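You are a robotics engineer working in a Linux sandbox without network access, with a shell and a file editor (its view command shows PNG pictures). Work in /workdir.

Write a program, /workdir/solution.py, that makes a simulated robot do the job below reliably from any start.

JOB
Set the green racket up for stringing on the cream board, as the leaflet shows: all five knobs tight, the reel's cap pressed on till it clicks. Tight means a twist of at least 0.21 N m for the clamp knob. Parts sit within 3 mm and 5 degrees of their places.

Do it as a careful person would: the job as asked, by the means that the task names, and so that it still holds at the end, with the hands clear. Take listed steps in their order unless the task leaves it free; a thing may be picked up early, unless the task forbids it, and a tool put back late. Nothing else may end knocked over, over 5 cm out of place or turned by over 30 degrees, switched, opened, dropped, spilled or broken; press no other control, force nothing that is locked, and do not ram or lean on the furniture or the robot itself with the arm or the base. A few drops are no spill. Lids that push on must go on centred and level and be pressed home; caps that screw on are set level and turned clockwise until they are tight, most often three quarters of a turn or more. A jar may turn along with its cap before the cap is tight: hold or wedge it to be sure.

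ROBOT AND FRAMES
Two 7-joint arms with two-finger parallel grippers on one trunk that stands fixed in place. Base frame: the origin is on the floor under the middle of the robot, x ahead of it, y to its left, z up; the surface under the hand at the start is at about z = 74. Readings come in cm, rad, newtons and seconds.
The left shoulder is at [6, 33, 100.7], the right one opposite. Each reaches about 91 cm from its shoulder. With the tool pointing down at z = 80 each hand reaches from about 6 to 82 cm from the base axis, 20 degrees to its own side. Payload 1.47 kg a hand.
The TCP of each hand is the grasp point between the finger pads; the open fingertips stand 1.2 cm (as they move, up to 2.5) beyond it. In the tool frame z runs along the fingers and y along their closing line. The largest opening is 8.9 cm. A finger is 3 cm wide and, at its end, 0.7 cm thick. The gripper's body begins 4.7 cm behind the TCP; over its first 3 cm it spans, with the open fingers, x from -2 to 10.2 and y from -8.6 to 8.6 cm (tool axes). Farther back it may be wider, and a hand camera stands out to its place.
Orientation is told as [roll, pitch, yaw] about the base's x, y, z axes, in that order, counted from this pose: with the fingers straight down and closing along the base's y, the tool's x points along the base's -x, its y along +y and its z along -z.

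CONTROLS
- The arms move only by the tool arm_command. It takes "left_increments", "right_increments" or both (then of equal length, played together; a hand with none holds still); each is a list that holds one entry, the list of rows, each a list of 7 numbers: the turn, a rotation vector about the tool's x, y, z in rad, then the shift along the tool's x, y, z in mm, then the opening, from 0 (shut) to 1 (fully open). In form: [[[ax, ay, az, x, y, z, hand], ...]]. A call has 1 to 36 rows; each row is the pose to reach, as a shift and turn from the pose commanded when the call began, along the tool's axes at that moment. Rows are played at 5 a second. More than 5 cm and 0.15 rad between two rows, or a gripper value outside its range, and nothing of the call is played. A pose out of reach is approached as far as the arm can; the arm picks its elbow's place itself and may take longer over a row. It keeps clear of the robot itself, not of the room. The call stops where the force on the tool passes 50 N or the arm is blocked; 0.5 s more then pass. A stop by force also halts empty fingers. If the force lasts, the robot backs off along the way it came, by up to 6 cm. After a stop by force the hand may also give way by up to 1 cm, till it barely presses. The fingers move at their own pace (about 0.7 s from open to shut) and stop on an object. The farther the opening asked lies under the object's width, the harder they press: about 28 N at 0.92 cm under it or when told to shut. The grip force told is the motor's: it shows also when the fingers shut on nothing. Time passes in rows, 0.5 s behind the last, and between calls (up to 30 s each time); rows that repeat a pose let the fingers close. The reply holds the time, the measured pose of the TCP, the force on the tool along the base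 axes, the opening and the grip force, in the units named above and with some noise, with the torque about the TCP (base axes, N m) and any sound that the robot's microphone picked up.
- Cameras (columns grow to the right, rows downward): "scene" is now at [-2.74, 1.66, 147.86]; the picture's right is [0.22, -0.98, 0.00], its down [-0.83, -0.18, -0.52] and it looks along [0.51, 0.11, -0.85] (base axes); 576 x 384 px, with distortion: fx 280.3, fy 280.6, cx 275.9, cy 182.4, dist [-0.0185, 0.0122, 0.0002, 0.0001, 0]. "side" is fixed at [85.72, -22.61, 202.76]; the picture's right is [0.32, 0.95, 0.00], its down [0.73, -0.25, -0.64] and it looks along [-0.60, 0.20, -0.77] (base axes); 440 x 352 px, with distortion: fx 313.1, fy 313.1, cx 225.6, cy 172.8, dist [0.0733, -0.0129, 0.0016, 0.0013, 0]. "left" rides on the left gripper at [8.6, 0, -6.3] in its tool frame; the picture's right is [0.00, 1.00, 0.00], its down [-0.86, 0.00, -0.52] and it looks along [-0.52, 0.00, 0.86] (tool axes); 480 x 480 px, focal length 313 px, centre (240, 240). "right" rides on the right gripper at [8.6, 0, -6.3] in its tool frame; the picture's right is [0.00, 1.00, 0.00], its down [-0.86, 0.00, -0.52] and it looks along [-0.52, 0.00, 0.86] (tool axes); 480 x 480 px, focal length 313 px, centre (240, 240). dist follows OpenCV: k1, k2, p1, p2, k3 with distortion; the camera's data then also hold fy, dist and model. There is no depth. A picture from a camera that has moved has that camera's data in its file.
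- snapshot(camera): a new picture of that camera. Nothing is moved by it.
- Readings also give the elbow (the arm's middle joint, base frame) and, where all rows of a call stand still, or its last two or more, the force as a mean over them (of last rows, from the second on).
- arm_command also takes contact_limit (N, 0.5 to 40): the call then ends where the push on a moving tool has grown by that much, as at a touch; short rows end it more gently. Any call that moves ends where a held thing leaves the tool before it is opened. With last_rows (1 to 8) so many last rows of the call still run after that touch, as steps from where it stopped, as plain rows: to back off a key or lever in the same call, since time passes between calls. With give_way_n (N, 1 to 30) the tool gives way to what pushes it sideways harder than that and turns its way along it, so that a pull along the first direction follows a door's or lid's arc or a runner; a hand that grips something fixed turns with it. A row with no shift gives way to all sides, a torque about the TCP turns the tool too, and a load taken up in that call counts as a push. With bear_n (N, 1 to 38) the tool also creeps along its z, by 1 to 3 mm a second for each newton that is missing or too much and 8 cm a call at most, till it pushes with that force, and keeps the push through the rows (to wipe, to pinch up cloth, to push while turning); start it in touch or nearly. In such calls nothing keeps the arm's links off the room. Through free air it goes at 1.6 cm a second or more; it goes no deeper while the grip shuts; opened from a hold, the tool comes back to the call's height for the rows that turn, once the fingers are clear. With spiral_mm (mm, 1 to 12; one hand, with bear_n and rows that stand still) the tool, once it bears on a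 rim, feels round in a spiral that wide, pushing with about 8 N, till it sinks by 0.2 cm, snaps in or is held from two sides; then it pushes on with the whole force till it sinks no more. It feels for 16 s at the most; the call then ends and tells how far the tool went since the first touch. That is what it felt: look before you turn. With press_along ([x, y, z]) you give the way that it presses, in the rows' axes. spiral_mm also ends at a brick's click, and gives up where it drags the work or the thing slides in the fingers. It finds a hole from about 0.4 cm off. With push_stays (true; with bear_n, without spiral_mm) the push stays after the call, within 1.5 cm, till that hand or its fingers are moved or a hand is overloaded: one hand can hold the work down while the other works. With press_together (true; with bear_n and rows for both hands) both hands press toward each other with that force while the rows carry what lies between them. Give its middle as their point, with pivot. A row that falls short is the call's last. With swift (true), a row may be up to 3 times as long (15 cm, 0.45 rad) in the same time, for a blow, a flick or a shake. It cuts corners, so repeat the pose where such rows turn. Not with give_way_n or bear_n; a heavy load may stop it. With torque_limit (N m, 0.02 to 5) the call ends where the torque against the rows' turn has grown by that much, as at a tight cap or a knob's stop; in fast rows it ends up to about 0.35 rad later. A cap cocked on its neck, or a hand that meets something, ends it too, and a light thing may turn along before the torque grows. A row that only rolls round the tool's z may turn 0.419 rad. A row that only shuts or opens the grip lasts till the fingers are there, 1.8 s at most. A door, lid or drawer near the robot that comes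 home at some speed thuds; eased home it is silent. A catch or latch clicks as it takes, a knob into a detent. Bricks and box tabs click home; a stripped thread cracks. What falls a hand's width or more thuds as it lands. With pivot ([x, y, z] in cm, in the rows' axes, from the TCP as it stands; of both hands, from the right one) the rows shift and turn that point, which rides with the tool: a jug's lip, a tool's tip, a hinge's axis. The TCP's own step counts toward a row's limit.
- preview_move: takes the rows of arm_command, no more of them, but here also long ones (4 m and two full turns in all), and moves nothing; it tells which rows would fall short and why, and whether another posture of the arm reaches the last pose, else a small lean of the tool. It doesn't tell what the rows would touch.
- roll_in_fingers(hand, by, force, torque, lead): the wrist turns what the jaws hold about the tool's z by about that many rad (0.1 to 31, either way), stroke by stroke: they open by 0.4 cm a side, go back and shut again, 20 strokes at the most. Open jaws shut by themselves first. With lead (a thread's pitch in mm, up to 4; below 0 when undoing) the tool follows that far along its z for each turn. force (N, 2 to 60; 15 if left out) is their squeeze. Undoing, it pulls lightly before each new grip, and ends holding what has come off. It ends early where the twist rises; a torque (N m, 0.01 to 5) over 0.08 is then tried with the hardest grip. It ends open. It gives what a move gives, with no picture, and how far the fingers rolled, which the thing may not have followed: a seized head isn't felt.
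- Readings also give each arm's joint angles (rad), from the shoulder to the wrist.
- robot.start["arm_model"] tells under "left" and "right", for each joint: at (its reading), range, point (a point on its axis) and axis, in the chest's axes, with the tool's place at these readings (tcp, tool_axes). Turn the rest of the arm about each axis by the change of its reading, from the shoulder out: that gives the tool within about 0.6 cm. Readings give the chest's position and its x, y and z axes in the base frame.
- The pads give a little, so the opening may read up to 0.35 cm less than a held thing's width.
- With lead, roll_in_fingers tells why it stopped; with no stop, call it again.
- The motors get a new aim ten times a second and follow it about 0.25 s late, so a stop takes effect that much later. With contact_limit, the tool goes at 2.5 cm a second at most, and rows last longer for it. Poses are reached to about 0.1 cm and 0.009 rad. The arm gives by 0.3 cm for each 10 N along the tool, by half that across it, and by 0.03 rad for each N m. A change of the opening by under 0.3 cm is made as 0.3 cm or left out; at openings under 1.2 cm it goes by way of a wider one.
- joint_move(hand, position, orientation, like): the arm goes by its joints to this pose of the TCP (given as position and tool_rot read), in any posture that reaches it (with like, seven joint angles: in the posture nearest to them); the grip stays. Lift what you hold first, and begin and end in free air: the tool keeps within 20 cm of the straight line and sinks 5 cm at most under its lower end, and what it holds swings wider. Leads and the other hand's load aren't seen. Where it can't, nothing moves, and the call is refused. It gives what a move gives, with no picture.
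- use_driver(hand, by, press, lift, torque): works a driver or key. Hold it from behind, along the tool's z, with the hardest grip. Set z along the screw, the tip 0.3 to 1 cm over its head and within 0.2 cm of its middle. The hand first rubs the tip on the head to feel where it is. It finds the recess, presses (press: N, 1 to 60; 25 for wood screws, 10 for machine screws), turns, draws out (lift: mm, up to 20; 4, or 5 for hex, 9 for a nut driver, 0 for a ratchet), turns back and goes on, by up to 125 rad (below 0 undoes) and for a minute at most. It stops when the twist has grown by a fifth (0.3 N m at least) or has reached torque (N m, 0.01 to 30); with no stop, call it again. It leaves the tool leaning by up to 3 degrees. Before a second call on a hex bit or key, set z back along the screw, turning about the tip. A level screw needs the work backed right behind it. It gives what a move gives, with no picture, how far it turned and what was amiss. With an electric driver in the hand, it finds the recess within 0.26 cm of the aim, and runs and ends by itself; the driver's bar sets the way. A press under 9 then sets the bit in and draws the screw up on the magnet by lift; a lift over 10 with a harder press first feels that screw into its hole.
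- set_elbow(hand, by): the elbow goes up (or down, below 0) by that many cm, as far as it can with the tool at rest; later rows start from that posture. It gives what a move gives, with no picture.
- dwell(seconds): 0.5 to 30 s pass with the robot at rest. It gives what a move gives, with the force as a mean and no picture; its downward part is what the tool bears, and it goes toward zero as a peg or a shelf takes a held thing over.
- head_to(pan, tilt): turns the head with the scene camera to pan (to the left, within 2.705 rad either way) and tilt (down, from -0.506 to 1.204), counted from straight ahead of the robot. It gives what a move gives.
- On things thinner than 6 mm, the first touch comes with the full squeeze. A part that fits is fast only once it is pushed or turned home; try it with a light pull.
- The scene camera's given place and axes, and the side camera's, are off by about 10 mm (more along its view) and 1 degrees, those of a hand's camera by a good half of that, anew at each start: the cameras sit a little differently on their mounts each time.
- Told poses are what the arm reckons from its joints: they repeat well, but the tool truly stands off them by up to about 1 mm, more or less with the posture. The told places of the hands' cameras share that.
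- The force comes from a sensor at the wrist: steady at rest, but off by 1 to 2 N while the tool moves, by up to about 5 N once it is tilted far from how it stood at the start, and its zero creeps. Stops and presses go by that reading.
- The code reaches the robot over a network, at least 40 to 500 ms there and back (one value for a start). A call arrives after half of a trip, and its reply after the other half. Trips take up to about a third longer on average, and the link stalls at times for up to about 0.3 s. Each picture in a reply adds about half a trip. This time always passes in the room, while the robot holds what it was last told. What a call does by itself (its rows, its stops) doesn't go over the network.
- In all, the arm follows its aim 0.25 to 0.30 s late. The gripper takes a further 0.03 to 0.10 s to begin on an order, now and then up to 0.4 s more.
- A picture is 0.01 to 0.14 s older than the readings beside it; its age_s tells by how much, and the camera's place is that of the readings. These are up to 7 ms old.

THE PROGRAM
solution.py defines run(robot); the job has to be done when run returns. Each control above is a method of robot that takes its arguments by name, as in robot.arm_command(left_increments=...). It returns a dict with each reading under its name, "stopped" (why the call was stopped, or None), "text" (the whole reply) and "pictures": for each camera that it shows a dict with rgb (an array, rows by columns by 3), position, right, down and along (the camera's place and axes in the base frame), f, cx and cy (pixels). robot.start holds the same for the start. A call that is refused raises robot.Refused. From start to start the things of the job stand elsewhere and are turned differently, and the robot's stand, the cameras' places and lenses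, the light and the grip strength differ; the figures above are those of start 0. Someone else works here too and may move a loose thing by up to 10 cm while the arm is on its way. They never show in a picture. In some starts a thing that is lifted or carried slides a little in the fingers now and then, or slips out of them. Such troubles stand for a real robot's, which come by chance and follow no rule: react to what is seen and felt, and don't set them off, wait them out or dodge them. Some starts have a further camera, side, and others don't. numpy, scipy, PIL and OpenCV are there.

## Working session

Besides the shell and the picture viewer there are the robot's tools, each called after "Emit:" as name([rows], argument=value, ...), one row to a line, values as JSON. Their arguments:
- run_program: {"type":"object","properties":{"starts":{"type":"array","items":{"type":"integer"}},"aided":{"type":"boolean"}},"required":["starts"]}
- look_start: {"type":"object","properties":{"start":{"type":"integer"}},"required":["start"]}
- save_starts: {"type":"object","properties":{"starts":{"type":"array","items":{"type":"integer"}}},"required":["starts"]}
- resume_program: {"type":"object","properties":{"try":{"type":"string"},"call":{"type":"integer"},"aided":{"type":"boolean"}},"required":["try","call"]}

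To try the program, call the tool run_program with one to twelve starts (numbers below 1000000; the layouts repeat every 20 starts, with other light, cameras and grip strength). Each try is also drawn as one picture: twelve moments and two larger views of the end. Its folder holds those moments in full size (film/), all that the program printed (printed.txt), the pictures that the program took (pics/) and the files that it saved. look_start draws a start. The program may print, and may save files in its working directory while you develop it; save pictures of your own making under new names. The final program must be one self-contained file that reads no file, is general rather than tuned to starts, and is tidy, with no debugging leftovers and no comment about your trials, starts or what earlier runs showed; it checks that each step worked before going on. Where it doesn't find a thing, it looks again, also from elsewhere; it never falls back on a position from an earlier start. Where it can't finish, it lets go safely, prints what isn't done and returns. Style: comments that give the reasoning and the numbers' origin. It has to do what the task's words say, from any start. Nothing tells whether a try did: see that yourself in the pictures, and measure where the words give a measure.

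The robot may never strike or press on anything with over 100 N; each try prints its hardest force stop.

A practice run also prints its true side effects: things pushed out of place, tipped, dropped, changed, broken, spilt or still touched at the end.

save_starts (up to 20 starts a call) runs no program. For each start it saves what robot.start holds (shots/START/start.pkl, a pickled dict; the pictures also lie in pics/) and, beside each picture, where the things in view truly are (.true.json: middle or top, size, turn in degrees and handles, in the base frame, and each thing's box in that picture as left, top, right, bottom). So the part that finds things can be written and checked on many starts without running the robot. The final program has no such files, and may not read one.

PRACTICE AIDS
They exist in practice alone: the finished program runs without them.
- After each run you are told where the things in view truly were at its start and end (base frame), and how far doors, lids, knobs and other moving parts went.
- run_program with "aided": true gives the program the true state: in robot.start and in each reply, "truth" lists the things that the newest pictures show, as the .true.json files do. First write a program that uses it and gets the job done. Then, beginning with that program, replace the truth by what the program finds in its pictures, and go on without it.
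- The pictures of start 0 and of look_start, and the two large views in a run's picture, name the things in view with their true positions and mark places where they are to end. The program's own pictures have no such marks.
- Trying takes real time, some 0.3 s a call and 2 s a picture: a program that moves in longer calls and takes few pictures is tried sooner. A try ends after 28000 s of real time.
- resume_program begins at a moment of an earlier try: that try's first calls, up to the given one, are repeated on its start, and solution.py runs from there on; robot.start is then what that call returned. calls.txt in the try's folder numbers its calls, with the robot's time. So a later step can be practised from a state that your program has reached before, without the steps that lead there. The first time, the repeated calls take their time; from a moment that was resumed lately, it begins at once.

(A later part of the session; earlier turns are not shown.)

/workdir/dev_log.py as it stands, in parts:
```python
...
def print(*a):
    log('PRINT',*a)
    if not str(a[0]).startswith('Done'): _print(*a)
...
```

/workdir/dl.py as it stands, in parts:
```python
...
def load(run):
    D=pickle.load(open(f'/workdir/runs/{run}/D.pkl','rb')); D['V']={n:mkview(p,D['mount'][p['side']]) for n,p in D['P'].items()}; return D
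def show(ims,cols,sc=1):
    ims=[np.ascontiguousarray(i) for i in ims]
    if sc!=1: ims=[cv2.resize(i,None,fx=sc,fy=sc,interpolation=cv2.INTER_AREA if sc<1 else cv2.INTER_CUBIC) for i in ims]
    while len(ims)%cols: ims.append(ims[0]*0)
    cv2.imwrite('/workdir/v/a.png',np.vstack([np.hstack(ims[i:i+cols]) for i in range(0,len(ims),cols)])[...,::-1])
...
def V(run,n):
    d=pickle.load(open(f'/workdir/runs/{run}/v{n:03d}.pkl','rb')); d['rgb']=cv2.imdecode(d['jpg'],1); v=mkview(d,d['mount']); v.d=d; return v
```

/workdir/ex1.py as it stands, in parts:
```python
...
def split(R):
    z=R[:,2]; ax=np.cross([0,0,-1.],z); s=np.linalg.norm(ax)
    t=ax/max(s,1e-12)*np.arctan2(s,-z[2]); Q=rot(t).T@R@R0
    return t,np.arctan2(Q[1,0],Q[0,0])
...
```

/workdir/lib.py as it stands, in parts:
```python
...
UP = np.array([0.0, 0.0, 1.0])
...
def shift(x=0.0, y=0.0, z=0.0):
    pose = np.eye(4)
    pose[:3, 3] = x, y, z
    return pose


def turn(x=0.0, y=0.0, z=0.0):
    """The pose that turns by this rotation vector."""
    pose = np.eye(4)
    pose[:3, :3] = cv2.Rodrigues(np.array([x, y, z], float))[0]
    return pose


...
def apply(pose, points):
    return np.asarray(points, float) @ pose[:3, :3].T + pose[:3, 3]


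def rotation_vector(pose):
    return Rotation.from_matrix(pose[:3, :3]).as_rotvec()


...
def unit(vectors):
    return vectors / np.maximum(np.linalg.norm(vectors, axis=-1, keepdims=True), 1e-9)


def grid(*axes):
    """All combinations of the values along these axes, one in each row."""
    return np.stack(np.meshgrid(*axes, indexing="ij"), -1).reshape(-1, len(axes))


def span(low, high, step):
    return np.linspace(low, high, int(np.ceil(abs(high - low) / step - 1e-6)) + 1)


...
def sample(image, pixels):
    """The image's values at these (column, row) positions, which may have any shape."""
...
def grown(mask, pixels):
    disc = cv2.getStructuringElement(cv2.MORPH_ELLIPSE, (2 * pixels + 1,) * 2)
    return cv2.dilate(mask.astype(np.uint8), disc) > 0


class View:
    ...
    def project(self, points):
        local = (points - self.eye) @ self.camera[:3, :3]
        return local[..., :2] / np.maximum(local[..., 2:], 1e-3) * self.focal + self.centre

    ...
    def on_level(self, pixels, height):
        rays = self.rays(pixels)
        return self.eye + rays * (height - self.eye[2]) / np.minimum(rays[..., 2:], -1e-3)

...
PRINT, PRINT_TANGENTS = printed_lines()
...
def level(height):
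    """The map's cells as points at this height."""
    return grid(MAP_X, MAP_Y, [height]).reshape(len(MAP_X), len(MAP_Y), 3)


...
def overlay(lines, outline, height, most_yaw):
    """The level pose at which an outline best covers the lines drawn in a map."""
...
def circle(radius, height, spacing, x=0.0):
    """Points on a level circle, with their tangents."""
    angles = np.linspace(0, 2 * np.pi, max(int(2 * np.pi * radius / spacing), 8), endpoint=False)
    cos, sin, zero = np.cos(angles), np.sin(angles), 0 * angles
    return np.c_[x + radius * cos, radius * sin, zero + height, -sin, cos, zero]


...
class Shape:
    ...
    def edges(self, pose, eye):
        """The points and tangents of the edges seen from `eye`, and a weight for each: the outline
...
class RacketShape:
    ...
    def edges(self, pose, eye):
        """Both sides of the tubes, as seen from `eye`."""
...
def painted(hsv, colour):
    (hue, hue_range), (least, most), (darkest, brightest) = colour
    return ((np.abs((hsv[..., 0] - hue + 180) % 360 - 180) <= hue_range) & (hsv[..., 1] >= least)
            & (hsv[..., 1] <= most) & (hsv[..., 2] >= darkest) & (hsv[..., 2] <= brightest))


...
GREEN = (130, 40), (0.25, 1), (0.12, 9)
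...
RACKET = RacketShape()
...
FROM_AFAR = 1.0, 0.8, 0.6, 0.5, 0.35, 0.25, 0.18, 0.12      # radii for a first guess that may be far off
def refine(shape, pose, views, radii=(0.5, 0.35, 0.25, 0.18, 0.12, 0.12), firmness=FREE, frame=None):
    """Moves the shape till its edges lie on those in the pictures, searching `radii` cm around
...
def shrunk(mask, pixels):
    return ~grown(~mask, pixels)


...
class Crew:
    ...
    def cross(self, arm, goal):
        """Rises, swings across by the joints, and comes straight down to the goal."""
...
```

View /workdir/runs/022_start204/film.png

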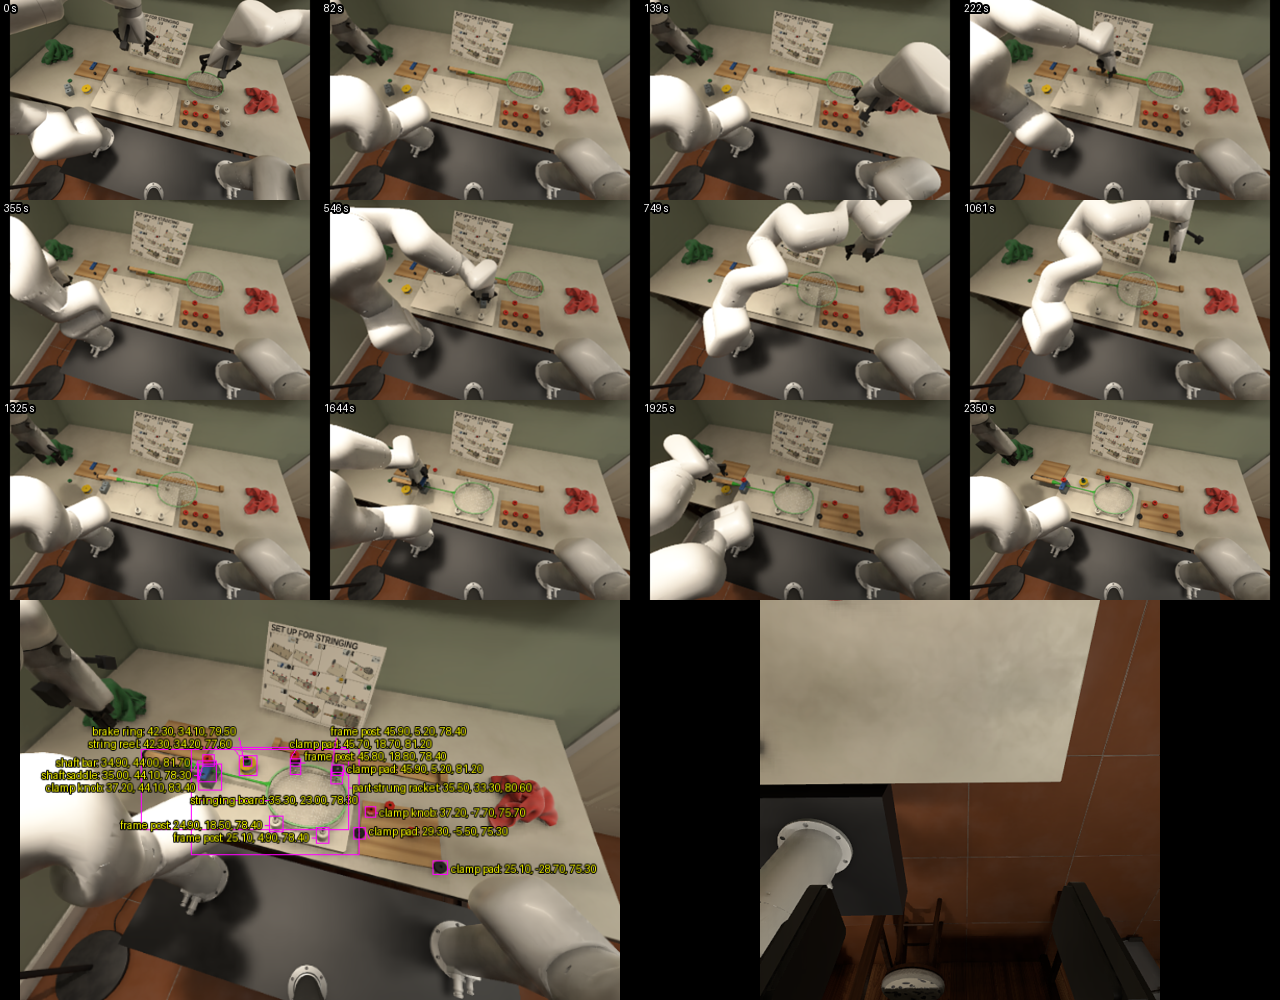

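```bash
cd /workdir; awk '/== knob/{f=1} f{print}' runs/022_start204/log.txt | cut -c1-175 | grep -v "survey\|landmarks\|load v\|spot_studs\|STOP arm_command stopped in row 3" | head -90
```

```text
1781/473 == knob [10.4   6.82] 0
1781/474 plan  left knob[32.2 -8.6 75.7]t0m0.59 cost0.0 tilt0.00/0.00 open4.8 sweep5.5 tip [0.  0.  0.5] goal [45.81 18.68 81.72]
1789/474    confirm v 229 sup0.73 d(tool) [ 0.09 -0.09  0.  ] rot [ 0.  0. -0.]
1796/474    feel False short 0.03 [ -3.51 -20.4    0.26] F[ 0.2  0.1 -0.3] T[-0.03  0.02 -0.01] w3.16/20.9  
1798/474  taken [ -3.55 -20.29   9.44] F[ 0.  -0.3 -0.4] T[ 0.04 -0.02 -0.01] w3.16/20.8  
1800/474 DROP knob [37.02  1.01 85.51]
1802/474 PRINT Trying again, since a knob was dropped on purpose.
1824/477 == knob [10.4   6.82] 1
1824/478 plan  left knob[53.2 45.9 74.9]t0m0.72 cost0.0 tilt0.00/0.00 open4.8 sweep5.5 tip [0.  0.  0.5] goal [45.81 18.68 81.72]
1834/478    confirm v 235 sup0.70 d(tool) [ 0.1  0.  -0. ] rot [-0.  0. -0.]
1841/478    feel False short -0.02 [17.99 33.77 -0.59] F[ 0.   0.  -0.3] T[-0.01 -0.03 -0.02] w2.99/21.3  
1842/478  taken [17.97 33.76  9.45] F[ 0.   0.3 -0.2] T[-0.05 -0.01 -0.02] w2.99/20.6  
1853/478    feel False short 0.01 [10.38  6.79  7.01] F[ 0.  -0.4 -0.2] T[ 0.05 -0.02 -0.01] w2.99/21.5  
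1855/478    feel True short 0.73 [10.39  6.81  6.33] F[ 0.2  0.  -0.2] T[ 0.   -0.04  0.02] w2.96/21.1 stopped in row 5 (left ha
1859/478    spin -2.60 0.13 [10.49  6.76  6.28] F[ 1.  -0.6  3.8] T[ 0.01 -0.11  0.03] w2.96/20.8  
1861/478    feel True short -1.0 [10.49  6.77  6.28] F[ 0.6 -0.2  0.2] T[ 0.05 -0.12 -0.01] w2.96/20.9 stopped in row 4 (left ha
1861/478    lift False [10.49  6.77  6.28] F[ 0.6 -0.2  0.2] T[ 0.05 -0.12 -0.01] w2.96/20.9 stopped in row 4 (left hand): the force on the tool changed by as much as was aske
1864/478 == knob [ 2.2  32.25] 0
1864/478 plan  left knob[ 32.7 -14.4  75.7]t0m0.53 cost0.0 tilt0.00/0.00 open4.8 sweep5.5 tip [0.  0.  0.5] goal [37.28 44.1  81.72]
1872/478    confirm v 237 sup0.70 d(tool) [ 0.07 -0.02 -0.  ] rot [ 0.  0. -0.]
1880/478    feel False short 0.02 [ -3.08 -26.12   0.25] F[ 0.   0.  -0.4] T[-0.01 -0.02 -0.01] w3.16/20.7  
1881/478  taken [ -3.13 -26.05   9.47] F[-0.1  0.2 -0.6] T[-0.05 -0.03 -0.02] w3.16/20.7  
1892/478    feel False short -0.01 [ 2.2  32.32  6.99] F[ 0.2 -0.1 -0.4] T[0.   0.01 0.  ] w3.16/20.3  
1897/478    feel True short 0.78 [ 2.12 32.25  6.38] F[0.  0.3 0.6] T[0.   0.01 0.01] w3.16/20.5 stopped in row 4 (left hand): t
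1901/478    spin -2.60 0.13 [ 2.25 32.29  6.34] F[0.1 0.8 3.7] T[-0.01 -0.03  0.03] w3.16/20.9  
1903/478    feel True short -1.0 [ 2.26 32.28  6.34] F[0.5 0.5 0.2] T[-0.01 -0.1  -0.02] w3.16/20.8 stopped in row 4 (left hand)
1903/478    lift False [ 2.26 32.28  6.34] F[0.5 0.5 0.2] T[-0.01 -0.1  -0.02] w3.16/20.8 stopped in row 4 (left hand): the force on the tool changed by as much as was asked; 
1905/478 == reel [ 7.2  22.25] 0
1905/479 plan  left reel[32.3 56.7 75.5]t0m0.63 cost1.2 tilt0.00/0.00 open7.1 sweep5.5 tip [-0.9   0.    1.33] goal [42.38 34.12 76.12]
1913/479    confirm v 239 sup0.41 d(tool) [ 0.06  0.02 -0.  ] rot [-0.  0. -0.]
1913/479 PRINT Trying again, since a reel was not where it had been seen.
1933/480 == reel [ 7.2  22.25] 1
1933/480 plan  left reel[31.6 56.6 75.4]t0m0.68 cost0.5 tilt0.00/0.00 open7.6 sweep5.2 tip [-0.5   0.    1.33] goal [42.38 34.12 76.12]
1945/480    confirm v 245 sup0.86 d(tool) [0.01 0.02 0.  ] rot [-0.  0. -0.]
1952/480    feel False short -0.03 [-3.37 44.81 -0.67] F[ 0.1 -0.2 -0.5] T[ 0.02 -0.01 -0.01] w5.59/20.3  
1954/480  taken [-3.38 44.74  9.43] F[ 0.   0.3 -0.7] T[-0.05 -0.02 -0.01] w5.59/20.8  
1955/480 DROP reel [34.43 51.08 85.55]
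1958/480 PRINT Trying again, since a reel was dropped on purpose.
1976/484 == reel [ 7.2  22.25] 2
1991/485 plan  left reel[21.2 50.4 76.7]t29m0.56 cost1.3 tilt0.51/0.00 open7.6 sweep2.6 tip [0.   0.   1.33] goal [42.38 34.12 76.12]
1997/485    confirm v 254 sup0.87 d(tool) [ 0.06 -0.01  0.01] rot [-0.  0.  0.]
2006/486    feel False short -0.01 [-13.67  37.94   0.74] F[ 0.1  0.  -0.4] T[ 0.   -0.02 -0.02] w5.64/20.3  
2008/486  taken [-13.74  37.97  10.81] F[ 0.1 -0.1 -0.4] T[ 0.   -0.01 -0.02] w5.64/20.8  
2018/486    feel False short -0.02 [ 7.23 22.31  5.63] F[ 0.  -0.3 -0.5] T[ 0.05 -0.03 -0.01] w5.59/19.9  
2027/486    feel True short 0.64 [ 7.28 22.26  0.04] F[ 0.2 -0.2  0.4] T[ 0.01 -0.02 -0.01] w5.59/20.0 stopped in row 26 (left h
2031/486    fit_on v 256 sup0.85 d(tool) [-0.02  0.    0.03] rot [-0. -0. -0.]
2031/486 == ring [ 7.2  22.25] 0
2031/486 plan  left ring[36.3 72.9 74.5]t0m0.91 cost0.0 tilt0.00/0.00 open4.5 sweep0.3 tip [0.   0.   0.17] goal [42.42 34.11 79.12]
2042/486    confirm v 257 sup0.91 d(tool) [ 0.12 -0.05  0.  ] rot [0. 0. 0.]
2048/486    feel False short 0.03 [ 1.53 61.09 -0.54] F[-0.1 -0.1 -0.2] T[ 0.01 -0.04 -0.01] w2.72/21.2  
2050/486  taken [ 1.62 61.1   9.39] F[ 0.  -0.1 -0.4] T[ 0.01 -0.02 -0.02] w2.72/20.8  
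2052/486 HEARD thud arm_command
2052/486 DROP ring [38.77 57.31 85.48]
2054/486 PRINT Trying again, since a ring was dropped on purpose.
2074/494 == ring [ 7.2  22.25] 1
2074/494 plan  left ring[42.7 59.3 75.2]t0m0.84 cost0.3 tilt0.00/0.00 open4.5 sweep0.3 tip [0.   0.   0.26] goal [42.42 34.11 79.12]
2090/494    confirm v 263 sup0.84 d(tool) [-0.04  0.   -0.  ] rot [ 0. -0. -0.]
2097/494    feel False short 0.03 [ 7.8  47.3   0.16] F[ 0.2 -0.2 -0.3] T[ 0.03  0.01 -0.01] w2.75/20.8  
2098/494  taken [ 7.71 47.24  9.4 ] F[ 0.   0.1 -0.4] T[-0.03 -0.02 -0.02] w2.75/21.6  
2106/495    feel False short 0.0 [ 7.16 22.28  5.65] F[ 0.  -0.2  0. ] T[ 0.02 -0.02 -0.01] w2.75/21.3  
2112/495    feel True short 0.53 [ 7.19 22.25  2.93] F[0.  0.  0.2] T[ 0.   -0.01 -0.01] w2.75/20.7 stopped in row 13 (left hand
2115/495    fit_on v 265 sup0.78 d(tool) [0.04 0.01 0.06] rot [-0. -0. -0.]
2115/495 == cap [ 7.2  22.25] 0
2115/497 plan  left cap[44.1 63.8 75.7]t0m0.55 cost0.5 tilt0.00/0.00 open3.1 sweep0.0 tip [0.  0.  0.3] goal [42.43 34.08 80.17]
2129/498    confirm v 266 sup0.82 d(tool) [ 0.04 -0.    0.  ] rot [-0.  0.  0.]
2137/498    feel False short 0.04 [ 9.15 51.88  0.27] F[ 0.1 -0.3  0. ] T[ 0.03 -0.01 -0.02] w1.77/20.7  
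2138/498  taken [ 9.17 51.79  9.38] F[ 0.  -0.2 -0.2] T[ 0.02 -0.01 -0.02] w1.77/21.0  
2142/498 DROP cap [42.49 36.28 85.35]
2144/498 PRINT Trying again, since a cap was dropped on purpose.
2235/515 == cap [ 7.2  22.25] 1
2250/518 plan  left cap[42.5 38.1 76.9]t90m0.49 cost7.9 tilt0.01/1.12 open2.5 sweep1.6 tip [-0.62  0.    1.5 ] goal [31.66 72.2  74.41]
2262/518    confirm v 290 sup0.82 d(tool) [0.02 0.01 0.  ] rot [-0.  0.  0.]
2269/518    feel False short -0.03 [ 7.13 25.39  2.31] F[ 0.1 -0.2 -0.2] T[ 0.02 -0.01 -0.02] w1.77/20.6  
2270/518  taken [ 7.13 25.32 10.42] F[0.1 0.  0. ] T[ 0.   -0.01 -0.01] w1.77/20.5  
2270/518 REFUSED joint_move was refused: it found no way there; nothing moved
2282/518    feel True short 0.58 [-3.03 60.41 -1.7 ] F[ 0.3 -0.1  0.3] T[-0.01 -0.01 -0.03] w1.77/20.9 stopped in row 12 (left h
2284/519 plan  left cap[31.7 72.2 74.9]t0m1.00 cost0.5 tilt0.00/0.00 open3.1 sweep0.0 tip [0.  0.  0.3] goal [42.43 34.08 80.17]
2294/519    confirm v 292 sup0.87 d(tool) [0.07 0.31 0.  ] rot [-0.  0.  0.]
2301/519    feel False short 0.0 [-3.32 60.37 -0.57] F[ 0.  -0.3  0. ] T[ 0.03 -0.02 -0.01] w1.77/20.8  
2303/519  taken [-3.22 60.31  9.4 ] F[ 0.  -0.2 -0.4] T[ 0.02 -0.02 -0.01] w1.77/21.3  
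2313/519    feel False short -0.05 [ 7.21 22.25  5.6 ] F[ 0.3 -0.2  0.2] T[0.03 0.01 0.  ] w1.77/21.4  
2315/519    feel True short 1.56 [ 7.23 22.28  5.01] F[ 0.   0.2 -0.2] T[ 0.02  0.02 -0.01] w1.77/20.9 stopped in row 5 (left ha
2323/519    bear 8.0 {'spiral_mm': 3.0} [ 7.2  22.32  4.14] F[ 0.3 -0.3  1.2] T[ 0.03  0.06 -0.01] w1.77/21.0 stopped in row 3 (left hand): it sank and bears again, or is held
2326/519    fit_on v 294 sup0.74 d(tool) [ 0.   -0.01 -0.06] rot [0. 0. 0.]
2338/519    feel True short 0.78 [ 7.23 22.22  8.48] F[ 0.2 -0.1  0.9] T[ 0.    0.01 -0.01] w0.0/14.9 stopped in row 10 (left ha
2341/519    bear 10 {} [ 7.25 22.19  8.46] F[-2.8  0.2 10.5] T[0.05 0.09 0.  ] w0.0/15.4   []
2343/519    bear 16 {} [ 7.27 22.18  8.44] F[-5.5  0.5 15.6] T[0.05 0.18 0.  ] w0.0/15.2   []
2345/519 HEARD snap arm_command
2345/519    bear 22 {} [ 7.26 22.19  8.34] F[-9.1 -1.8 23.9] T[0.02 0.31 0.01] w0.0/15.2  snap []
2347/519 PRINT The racket is set up for stringing.
```

```bash
cd /workdir; for f in runs/01[4-9]_*/log.txt runs/020*/log.txt; do awk -v f=$f '/plan /{p=$4; if($3=="screw")p=""; if($3!="screw")n++} /left the tool|slipped out|held up on its way/&&!/view was left/{split(p,a,"["); print f, n, a[1], substr($0,1,110)}' $f; done | head -50; cat dl.py
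```

```text
runs/016_start14/log.txt 16 bar 850/68 STOP arm_command stopped in row 4 (left hand): the held thing left the tool; the commanded pose is now 
runs/016_start14/log.txt 16 bar 850/68 PRINT Trying again with a bar: the left arm was held up on its way
runs/017_start10/log.txt 24 knob 1518/122 PRINT Trying again, since the right arm was held up on its way.
runs/017_start10/log.txt 25 knob 1564/123 PRINT Trying again, since the right arm was held up on its way.
runs/017_start10/log.txt 26 knob 1610/123 PRINT Trying again, since the right arm was held up on its way.
runs/017_start10/log.txt 27 knob 1656/124 PRINT Trying again, since the right arm was held up on its way.
runs/017_start10/log.txt 28 knob 1702/124 PRINT Trying again, since the right arm was held up on its way.
runs/017_start10/log.txt 30 knob 1893/129 PRINT Stopped, since the right arm was held up on its way. Not done: 4 x knob, 1 x reel, 1 x ring, 1 
runs/017_start11/log.txt 15 knob 785/75 PRINT Trying again, since the left arm was held up on its way.
runs/017_start11/log.txt 16 knob 1045/95 PRINT Trying again, since the left arm was held up on its way.
runs/017_start11/log.txt 17 knob 1250/108 PRINT Trying again, since the left arm was held up on its way.
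runs/017_start11/log.txt 20 knob 1356/111 PRINT Trying again, since the right arm was held up on its way.
runs/017_start11/log.txt 22 knob 1446/115 PRINT Trying again, since the left arm was held up on its way.
runs/017_start11/log.txt 24 knob 1627/125 PRINT Trying again, since the left arm was held up on its way.
runs/017_start2/log.txt 3 post 264/46 STOP joint_move stopped (right hand): the held thing left the tool; the commanded pose is now the measu
runs/017_start2/log.txt 3 post 264/46 PRINT Trying again, since the right arm was held up on its way.
runs/017_start3/log.txt 21 knob 1845/103 STOP joint_move stopped (left hand): the held thing left the tool; the commanded pose is now the meas
runs/017_start3/log.txt 21 knob 1863/106 PRINT Trying again, since a knob slipped out of the fingers.
runs/017_start7/log.txt 1 post 186/43 STOP joint_move stopped (right hand): the held thing left the tool; the commanded pose is now the measu
runs/017_start7/log.txt 1 post 196/46 PRINT Trying again, since a post slipped out of the fingers.
runs/017_start7/log.txt 2 post 236/50 STOP joint_move stopped (left hand): the held thing left the tool; the commanded pose is now the measur
runs/017_start7/log.txt 2 post 236/50 PRINT Trying again, since the left arm was held up on its way.
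runs/017_start7/log.txt 20 reel 1704/115 PRINT Trying again, since the left arm was held up on its way.
runs/020_start101/log.txt 5 saddle 458/127 STOP joint_move stopped (left hand): the held thing left the tool; the commanded pose is now the measu
runs/020_start101/log.txt 5 saddle 484/134 PRINT Trying again, since a saddle slipped out of the fingers.
runs/020_start114/log.txt 6 saddle 459/111 PRINT Trying again, since the left arm was held up on its way.
runs/020_start114/log.txt 7 saddle 507/117 PRINT Trying again, since the left arm was held up on its way.
runs/020_start117/log.txt 4 post 289/88 PRINT Trying again, since a post slipped out of the fingers.
runs/020_start117/log.txt 5 post 342/100 STOP joint_move stopped (right hand): the held thing left the tool; the commanded pose is now the meas
runs/020_start117/log.txt 5 post 342/100 PRINT Trying again, since the right arm was held up on its way.
from lib import *
import pickle,time,glob
np.set_printoptions(precision=2,suppress=True,linewidth=170)
TR=pickle.load(open('/workdir/truth.pkl','rb'))
def mkview(p,mount):
    v=View.__new__(View); v.rgb=p['rgb']; v.focal=313.4; v.centre=np.array([239.5,239.5]); v.tool=p['tool']; v.camera=v.tool@mount; v.opening=p["opening"]; v.fields={}; return v
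def load(run):
    D=pickle.load(open(f'/workdir/runs/{run}/D.pkl','rb')); D['V']={n:mkview(p,D['mount'][p['side']]) for n,p in D['P'].items()}; return D
def show(ims,cols,sc=1):
    ims=[np.ascontiguousarray(i) for i in ims]
    if sc!=1: ims=[cv2.resize(i,None,fx=sc,fy=sc,interpolation=cv2.INTER_AREA if sc<1 else cv2.INTER_CUBIC) for i in ims]
    while len(ims)%cols: ims.append(ims[0]*0)
    cv2.imwrite('/workdir/v/a.png',np.vstack([np.hstack(ims[i:i+cols]) for i in range(0,len(ims),cols)])[...,::-1])
def grey(a,k=1): return np.repeat(np.clip(a*k*255,0,255).astype(np.uint8)[...,None],3,2)
def crop(v,p,half,size=240,pts=None,up=True):
    p=np.array(p,float); c=v.project(p); k=half*v.focal/((p-v.eye)@v.camera[:3,2]); s=size/(2*k)
    M=np.array([[s,0,size/2-s*c[0]],[0,s,size/2-s*c[1]]]); im=cv2.warpAffine(v.rgb,M,(size,size),flags=cv2.INTER_CUBIC)
    if up is not True: im=(255*(im/255.)**up).astype(np.uint8)
    if pts is not None:
        for u in v.project(pts)@M[:,:2].T+M[:,2]: cv2.circle(im,(int(u[0]*4),int(u[1]*4)),3,(255,0,255),-1,cv2.LINE_AA,2)
    return im[::-1,::-1]
def V(run,n):
    d=pickle.load(open(f'/workdir/runs/{run}/v{n:03d}.pkl','rb')); d['rgb']=cv2.imdecode(d['jpg'],1); v=mkview(d,d['mount']); v.d=d; return v
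```

```bash
cd /workdir; export OMP_NUM_THREADS=1; grep -h misfit runs/019*/log.txt runs/020*/log.txt | python3 -c "
import sys,numpy as np
for l in sys.stdin:
    a=np.array(eval(l.split('misfit')[1])); print(np.abs(a).max(0),end=' ')
"; echo; for s in 204 207 208 211 213 214; do echo $s $(awk '/DROP racket/{exit} /load v|confirm v|fit_on v/{for(i=1;i<=NF;i++)if($i=="v")n=$(i+1)} END{print n}' runs/022_start$s/log.txt) $(ls runs/022_start$s/v*.pkl | wc -l); done; cat ed.py; cat mock.py | head -70
```

```text
[0.05 0.03 0.05] [0.08 0.03 0.07] [0.02 0.06 0.06] [0.1  0.04 0.07] [0.18 0.08 0.04] [0.07 0.15 0.15] [0.19 0.08 0.04] [0.09 0.07 0.04] [0.11 0.02 0.06] [0.02 0.04 0.06] [0.11 0.05 0.07] [0.03 0.04 0.04] [0.09 0.02 0.11] [0.12 0.1  0.08] [0.13 0.12 0.16] [0.26 0.11 0.07] 
204 74 295
207 69 335
208 54 139
211 93 180
213 55 261
214 74 89
def sub(f,a,b,n=1):
    import glob; f=glob.glob('/workdir/src/'+f+'*')[0]
    s=open(f).read(); assert s.count(a)>=1,(f,a); open(f,'w').write(s.replace(a,b,n))
def between(f,a,b,new):
    import glob; f=glob.glob('/workdir/src/'+f+'*')[0]
    s=open(f).read(); i=s.index(a); j=s.index(b,i) if b else len(s); open(f,'w').write(s[:i]+new+s[j:])
# kinematic mock: runs the whole job's planning on a saved bench
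import lib,sys,pickle,time,types
from lib import *
np.set_printoptions(precision=1,suppress=True,linewidth=170)
class Refused(Exception): pass
def caller():
    f=sys._getframe(1)
    while not f.f_code.co_qualname.startswith(('Hands','Job','Crew')): f=f.f_back
    return f.f_code.co_name
class Robot:
    Refused=Refused
    def __init__(s,n):
        s.start=pickle.load(open(f'shots/{n}/start.pkl','rb')); s.r={k:v for k,v in s.start.items() if k not in('pictures',)}; s.r['stopped']=None; s.t=0; s.turned=0
    def put(s,arm,T,q=None,strict=False):
        if q is None:
            q=arm.posture(T,-0.5)
            if q is None: s.notes.append(f'unreachable row {T[:3,3]} {caller()}'); q=arm.joints
        h=arm.side; s.r=dict(s.r); s.r[h+'_position']=T[:3,3]; s.r[h+'_tool_rot']=Rotation.from_matrix((T@POINTING_DOWN)[:3,:3]).as_euler('xyz'); s.r[h+'_joint angles']=q
    def arm_command(s,left_increments=None,right_increments=None,pivot=(0,0,0),**k):
        arm=s.job.arms[left_increments is None]; rows=(left_increments or right_increments)[0]; T0=arm.pose; j=s.job
        assert 1<=len(rows)<=36,len(rows)
        Ts=[T0]+[T0@shift(*pivot)@shift(*np.array(r[3:6])/10)@turn(*r[:3])@shift(*-np.array(pivot)) for r in rows]
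        for a,b in zip(Ts,Ts[1:]):
            d,an=gap(a,b); roll=np.allclose(rotation_vector(inverse(a)@b)[:2],0,atol=1e-6) and d<1e-6
            assert d<=5 and an<=(0.419 if roll else 0.15),(d,an)
        s.t+=len(rows)*.2+1; stopped=None; T=Ts[-1]; who=caller()
        if 'contact_limit' in k:
            s.t+=gap(T0,T)[0]/2.5
            back={'slide_on':.6,'set_down':.6,'press_home':.6}.get(who)
            if back: T=raised(T,back); stopped='touch'
            if who=='start_thread': T=raised(T,.6); stopped='touch'; s.turned=0; s.thr=True
            if who=='lift' and getattr(s,'thr',0): T=T0; stopped='touch'; s.thr=False
        if 'torque_limit' in k:
            s.turned+=abs(np.linalg.norm(rows[-1][:3]))
            if s.turned>34: stopped='torque'; s.tw=0
        for Ti in Ts[3:-1:3]: s.put(arm,Ti)
        s.put(arm,T); o=rows[-1][6]*8.9
        s.r[arm.side+'_grip_width']=o if o>0 or not j.plan else j.plan.width
        s.r['stopped']=stopped; s.r['heard']='snap' if k.get('bear_n',0)>15 else None
        return s.r
    def joint_move(s,hand,position,orientation,like):
        arm=s.job.arms[hand=='right']; T=shift(*position); T[:3,:3]=Rotation.from_euler('xyz',orientation).as_matrix()
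        s.t+=1+abs(np.array(like)-arm.joints).max()*1.2; s.put(arm,T@POINTING_DOWN,np.array(like)); s.r['stopped']=None; return s.r
    def dwell(s,seconds): s.t+=seconds+.3; return s.r
lib.print=lambda *a:None
Arm.picture=lambda a:None
lib.refine=lambda sh,p,*a,**k:Part(sh,p); lib.polish=lambda p,v:p; lib.is_believable=lambda *a:False
Hands.check_load=lambda *a:None
def mis(self,seat):
    v=self.look_around(self.nearest_first(self.bench.board[:3,3])[0],apply(self.bench.board@seat,(0,5,0)),32,CLOSE_VIEWS); assert len(v)>1; return 0
Job.racket_misfit=mis
Crew.survey=lambda *a:[]
Crew.picture=lambda *a:None
Hands.spot_studs=lambda *a:True
Crew.follow_board=lambda *a:None
def tw(arm,axis,n): r=arm.link.robot; r.tw+=.08; return r.tw
Hands.twist=staticmethod(tw)
SH={s.name:s for s in SHAPES}
def setup(n,path=None):
    r=Robot(n%20); r.notes=[]; j=r.job=Job(r); D=pickle.load(open(path or f'benches/{n}.pkl','rb')); b=j.bench
    b.board,b.rest,b.racket=D['board'],D['rest'],Part(RACKET,D['racket']); b.loose=[Part(SH[a],p) for a,p,m in D['loose']]
    b.trays,b.cloths,b.bare=[np.unpackbits(m)[:b.trays.size].reshape(b.trays.shape)>0 for m in D['maps']]
    for a,(B,M) in zip(j.arms,D['arms']): a.board,a.mount=B,M
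    j.get_bearings=lambda:None
    return r,j
_take,_screw,_det=Hands.take,Hands.screw_down,Crew.detour
def note(s,p,tag=''):
    T=p.part.pose@p.grip; U=p.goal@p.grip; direct=any(np.hypot(*(p.goal-s.bench.board@seat)[:2,3])<.3 for _,seat in s.to_do)
    s.link.robot.notes.append(f"{tag or p.part.shape.name[:2]}{'' if direct else '>'}{p.arm.side[0].upper()}{p.cost:.1f}"+(f'/{p.sweep:.1f}' if tag else '' if tilt(p.goal)<.01 else f't{tilt(p.goal):.1f}'))
Hands.take=lambda s,p:(note(s,p),_take(s,p))[1]
```

```bash
cd /workdir; grep misfit runs/019*/log.txt runs/020*/log.txt | cut -c1-190 | sed 's/runs.//;s/.log.txt:[^ ]* misfit//' ; ls runs/020_start119 | grep -v "^v[0-9]"; ls runs/020_start119/film runs/020_start119/pics | head -40
```

```text
019_start0 [[0.0, -0.01, 0.02], [-0.02, -0.01, 0.02], [0.0, 0.03, -0.05], [-0.02, 0.03, -0.05], [0.05, 0.01, -0.02]]
019_start10 [[0.07, 0.03, 0.01], [0.07, 0.03, 0.03], [0.07, 0.03, -0.07], [0.07, 0.03, -0.05], [0.08, 0.03, -0.06]]
019_start11 [[-0.0, 0.06, -0.04], [0.01, 0.06, -0.06], [-0.0, 0.05, -0.03], [0.01, 0.05, -0.05], [-0.02, 0.06, 0.01]]
019_start12 [[0.09, 0.04, -0.01], [0.1, 0.04, -0.01], [0.09, 0.02, -0.07], [0.1, 0.02, -0.07], [0.07, 0.03, -0.03]]
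019_start2 [[0.12, 0.02, 0.01], [0.18, 0.02, 0.01], [0.12, -0.08, -0.04], [0.18, -0.08, -0.04], [-0.0, -0.03, -0.01]]
019_start3 [[0.02, -0.15, -0.08], [-0.01, -0.15, -0.03], [0.02, -0.1, -0.06], [-0.01, -0.1, -0.01], [0.07, -0.13, -0.15]]
020_start105 [[0.12, 0.08, -0.03], [0.19, 0.08, -0.04], [0.12, -0.03, -0.01], [0.19, -0.03, -0.03], [-0.01, 0.03, 0.01]]
020_start106 [[0.05, 0.04, -0.01], [0.03, 0.04, -0.01], [0.05, 0.07, -0.04], [0.03, 0.07, -0.04], [0.09, 0.05, -0.02]]
020_start109 [[0.07, -0.01, -0.05], [0.05, -0.01, -0.05], [0.07, 0.02, -0.04], [0.05, 0.02, -0.04], [0.11, 0.01, -0.06]]
020_start113 [[0.01, -0.02, -0.02], [0.02, -0.02, -0.02], [0.01, -0.04, -0.06], [0.02, -0.04, -0.06], [-0.02, -0.03, -0.04]]
020_start114 [[0.02, -0.02, -0.07], [-0.02, -0.02, -0.05], [0.02, 0.05, -0.03], [-0.02, 0.05, -0.02], [0.11, 0.02, -0.07]]
020_start115 [[-0.01, -0.04, -0.04], [-0.03, -0.04, -0.04], [-0.01, -0.01, -0.01], [-0.03, -0.01, -0.01], [0.03, -0.03, -0.03]]
020_start116 [[0.09, -0.01, 0.05], [0.09, -0.01, 0.03], [0.09, -0.02, -0.08], [0.09, -0.02, -0.11], [0.08, -0.02, 0.03]]
020_start117 [[0.11, 0.1, 0.03], [0.12, 0.1, 0.06], [0.11, 0.09, -0.08], [0.12, 0.09, -0.06], [0.09, 0.1, -0.07]]
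020_start118 [[-0.04, -0.01, -0.14], [-0.13, -0.0, -0.1], [-0.04, 0.12, -0.03], [-0.13, 0.12, 0.01], [0.11, 0.06, -0.16]]
020_start119 [[0.2, 0.11, -0.0], [0.26, 0.11, 0.02], [0.2, 0.02, -0.04], [0.26, 0.02, -0.01], [0.09, 0.07, -0.07]]
bench.pkl
calls.txt
film
film.png
log.txt
pics
printed.txt
solution.py
runs/020_start119/film:
00_0s.png
01_54s.png
02_180s.png
03_290s.png
04_453s.png
05_699s.png
06_1067s.png
07_1319s.png
08_1622s.png
09_1994s.png
10_2586s.png
11_3067s.png

runs/020_start119/pics:
000_left.json
000_left.png
000_right.json
000_right.png
000_scene.json
000_scene.png
000_side.json
000_side.png
005_left.json
005_left.png
009_left.json
009_left.png
013_left.json
013_left.png
016_left.json
016_left.png
020_left.json
020_left.png
024_left.json
024_left.png
028_left.json
028_left.png
032_left.json
032_left.png
035_left.json
```

```bash
cd /workdir; export OMP_NUM_THREADS=1; cat > r1.py <<'E'
from dl import *
import sys
ims=[]
for s,n in (204,75),(207,70),(213,56),(211,94),(214,75),(208,55):
    for k in range(0,5,2): ims.append(V(f'022_start{s}',n+k).rgb[::-1,::-1])
show(ims,6,.5)
E
python3 r1.py
```

```text
(no output)
```

View /workdir/v/a.png

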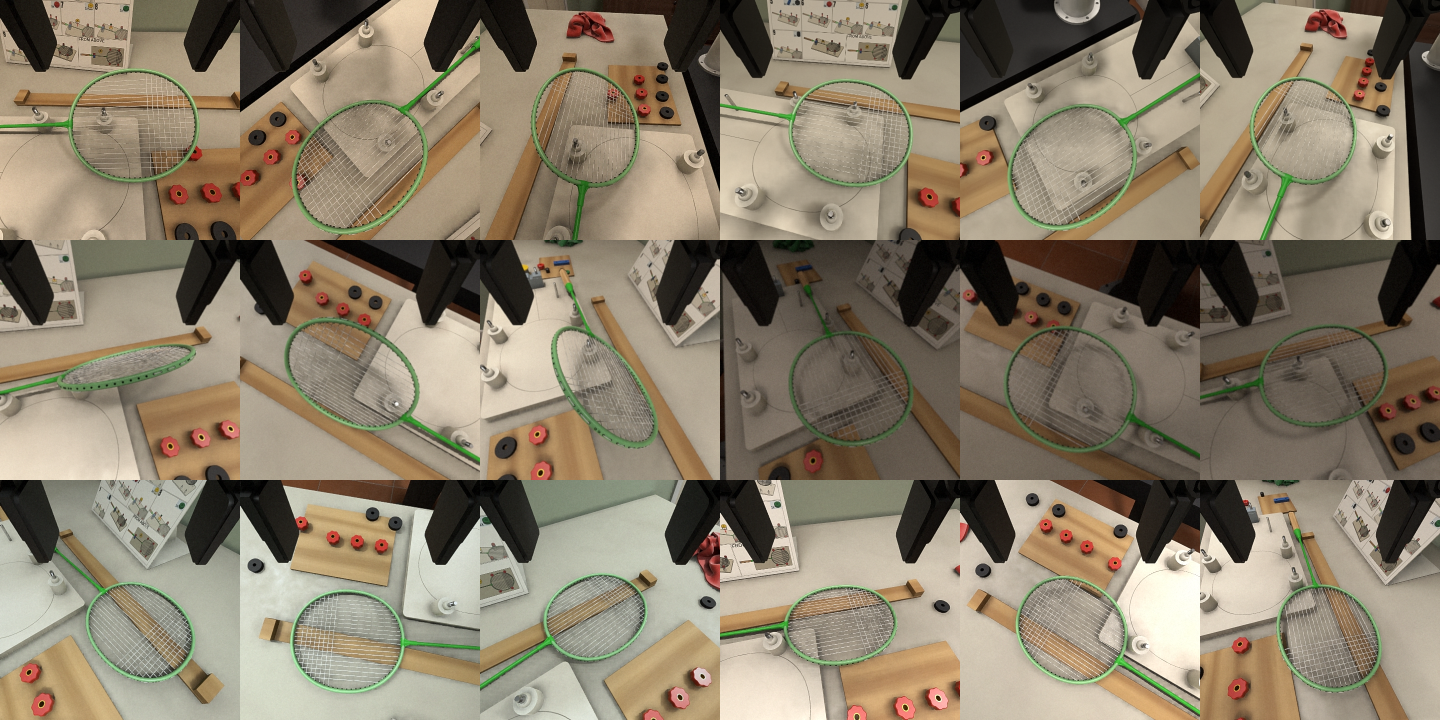

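```bash
cd /workdir; export OMP_NUM_THREADS=1; cat > r2.py <<'E'
from dl import *
import sys
def greenness(views, points):
    green, seen = 0.0, 0.0
    for view in views:
        mask = painted(view.hsv, GREEN)
        mask &= ~grown(shrunk(mask, 12), 20)
        values = sample(np.dstack([mask * view.free, view.free]), view.project(points))
        values *= unit(view.eye - points)[..., 2:] > 0.4
        green, seen = green + values[..., 0], seen + values[..., 1]
    return green / (seen + 0.5)
def planes(views, middle, floor, rng):
    points = grid(*(span(m - 24, m + 24, 0.4) for m in middle[:2]), floor + span(0.2, 18, 0.4))
    g=greenness(views, points)
    points = points[g > 0.6]
    if len(points)<30: return []
    corners = points[rng.integers(len(points), size=(500, 3))]
    normals = unit(np.cross(corners[:, 1] - corners[:, 0], corners[:, 2] - corners[:, 0]))
    near = np.abs(points @ normals.T - (corners[:, 0] * normals).sum(1)) < 0.5
    near *= np.abs(normals[:,2])>.2
    inl = points[near[:, near.sum(0).argmax()]]
    centre = inl.mean(0); normal = np.linalg.svd(inl - centre, full_matrices=False)[2][2]; normal*=np.sign(normal[2])
    print(len(points),len(inl),centre,normal,end=' ')
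    return [shift(*centre) @ turn(*unit(np.cross(UP, normal)) * np.arccos(normal[2])) @ shift(-centre[0], -centre[1])]
ims=[]
for s,n in (204,75),(207,70),(213,56),(211,94),(214,75),(208,55),(204,0),(213,0):
    run=f'022_start{s}'; D=pickle.load(open(f'runs/{run}/bench.pkl','rb')); floor=D['board'][2,3]-2.1
    vs=[V(run,n+k) for k in range(5)] if n else [V(run,k) for k in range(12,23)]
    mid=np.mean([v.on_level(np.array([240,280.]),floor+3.5) for v in vs[-5:]],0)
    t=time.time()
    for fr in planes(vs,mid,floor,np.random.default_rng(0)):
        pose=fr@overlay(greenness(vs,apply(fr,level(0))),PRINT,0,.9)
        r=refine(RACKET,pose,vs,FROM_AFAR); r2=refine(RACKET,r.pose,vs,FROM_AFAR)
        print(s,r.pose[:3,3],rotation_vector(r.pose),round(r.support,2),round(r2.support,2),round(time.time()-t,1))
        for v in vs[-5::2]:
            im=v.rgb.copy()
            for u in v.project(RACKET.edges(r2.pose,v.eye)[0]): cv2.circle(im,(int(u[0]),int(u[1])),1,(255,0,255),-1)
            ims.append(im[::-1,::-1])
show(ims,6,.5)
E
python3 r2.py
```

```text
1966 893 [42.9   4.09 80.94] [-0.46  0.07  0.89] 204 [43.61 -0.35 81.62] [-0.09 -0.47  0.02] 0.76 0.76 4.6
1619 782 [40.38 16.22 80.84] [-0.36 -0.04  0.93] 207 [40.55 11.22 80.56] [ 0.04 -0.37  0.01] 0.73 0.72 4.5
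1650 924 [53.34 -5.29 81.19] [0.68 0.07 0.73] 213 [52.15 -9.86 82.66] [-0.09  0.75 -0.04] 0.71 0.71 4.4
2141 777 [69.83 -3.82 81.32] [-0.02  0.1   0.99] 211 [68.66 -8.21 81.76] [-0.1  -0.03 -0.1 ] 0.68 0.69 3.9
1765 824 [ 80.01 -17.82  75.03] [-0. -0.  1.] 214 [ 80.04 -22.8   74.77] [0.02 0.02 0.12] 0.61 0.62 3.4
1780 825 [62.06  0.8  76.41] [ 0.15 -0.01  0.99] 208 [61.07 -3.54 76.38] [ 0.    0.17 -0.04] 0.69 0.68 3.6
1057 472 [49.32 -3.78 83.7 ] [0.69 0.02 0.73] 204 [ 48.39 -12.78  84.68] [-0.14  0.75 -0.32] 0.44 0.43 5.2
1089 591 [57.52 -8.82 80.49] [ 0.68 -0.03  0.73] 213 [67.04 24.8  72.88] [-0.2   0.74 -0.54] 0.28 0.23 4.6
```

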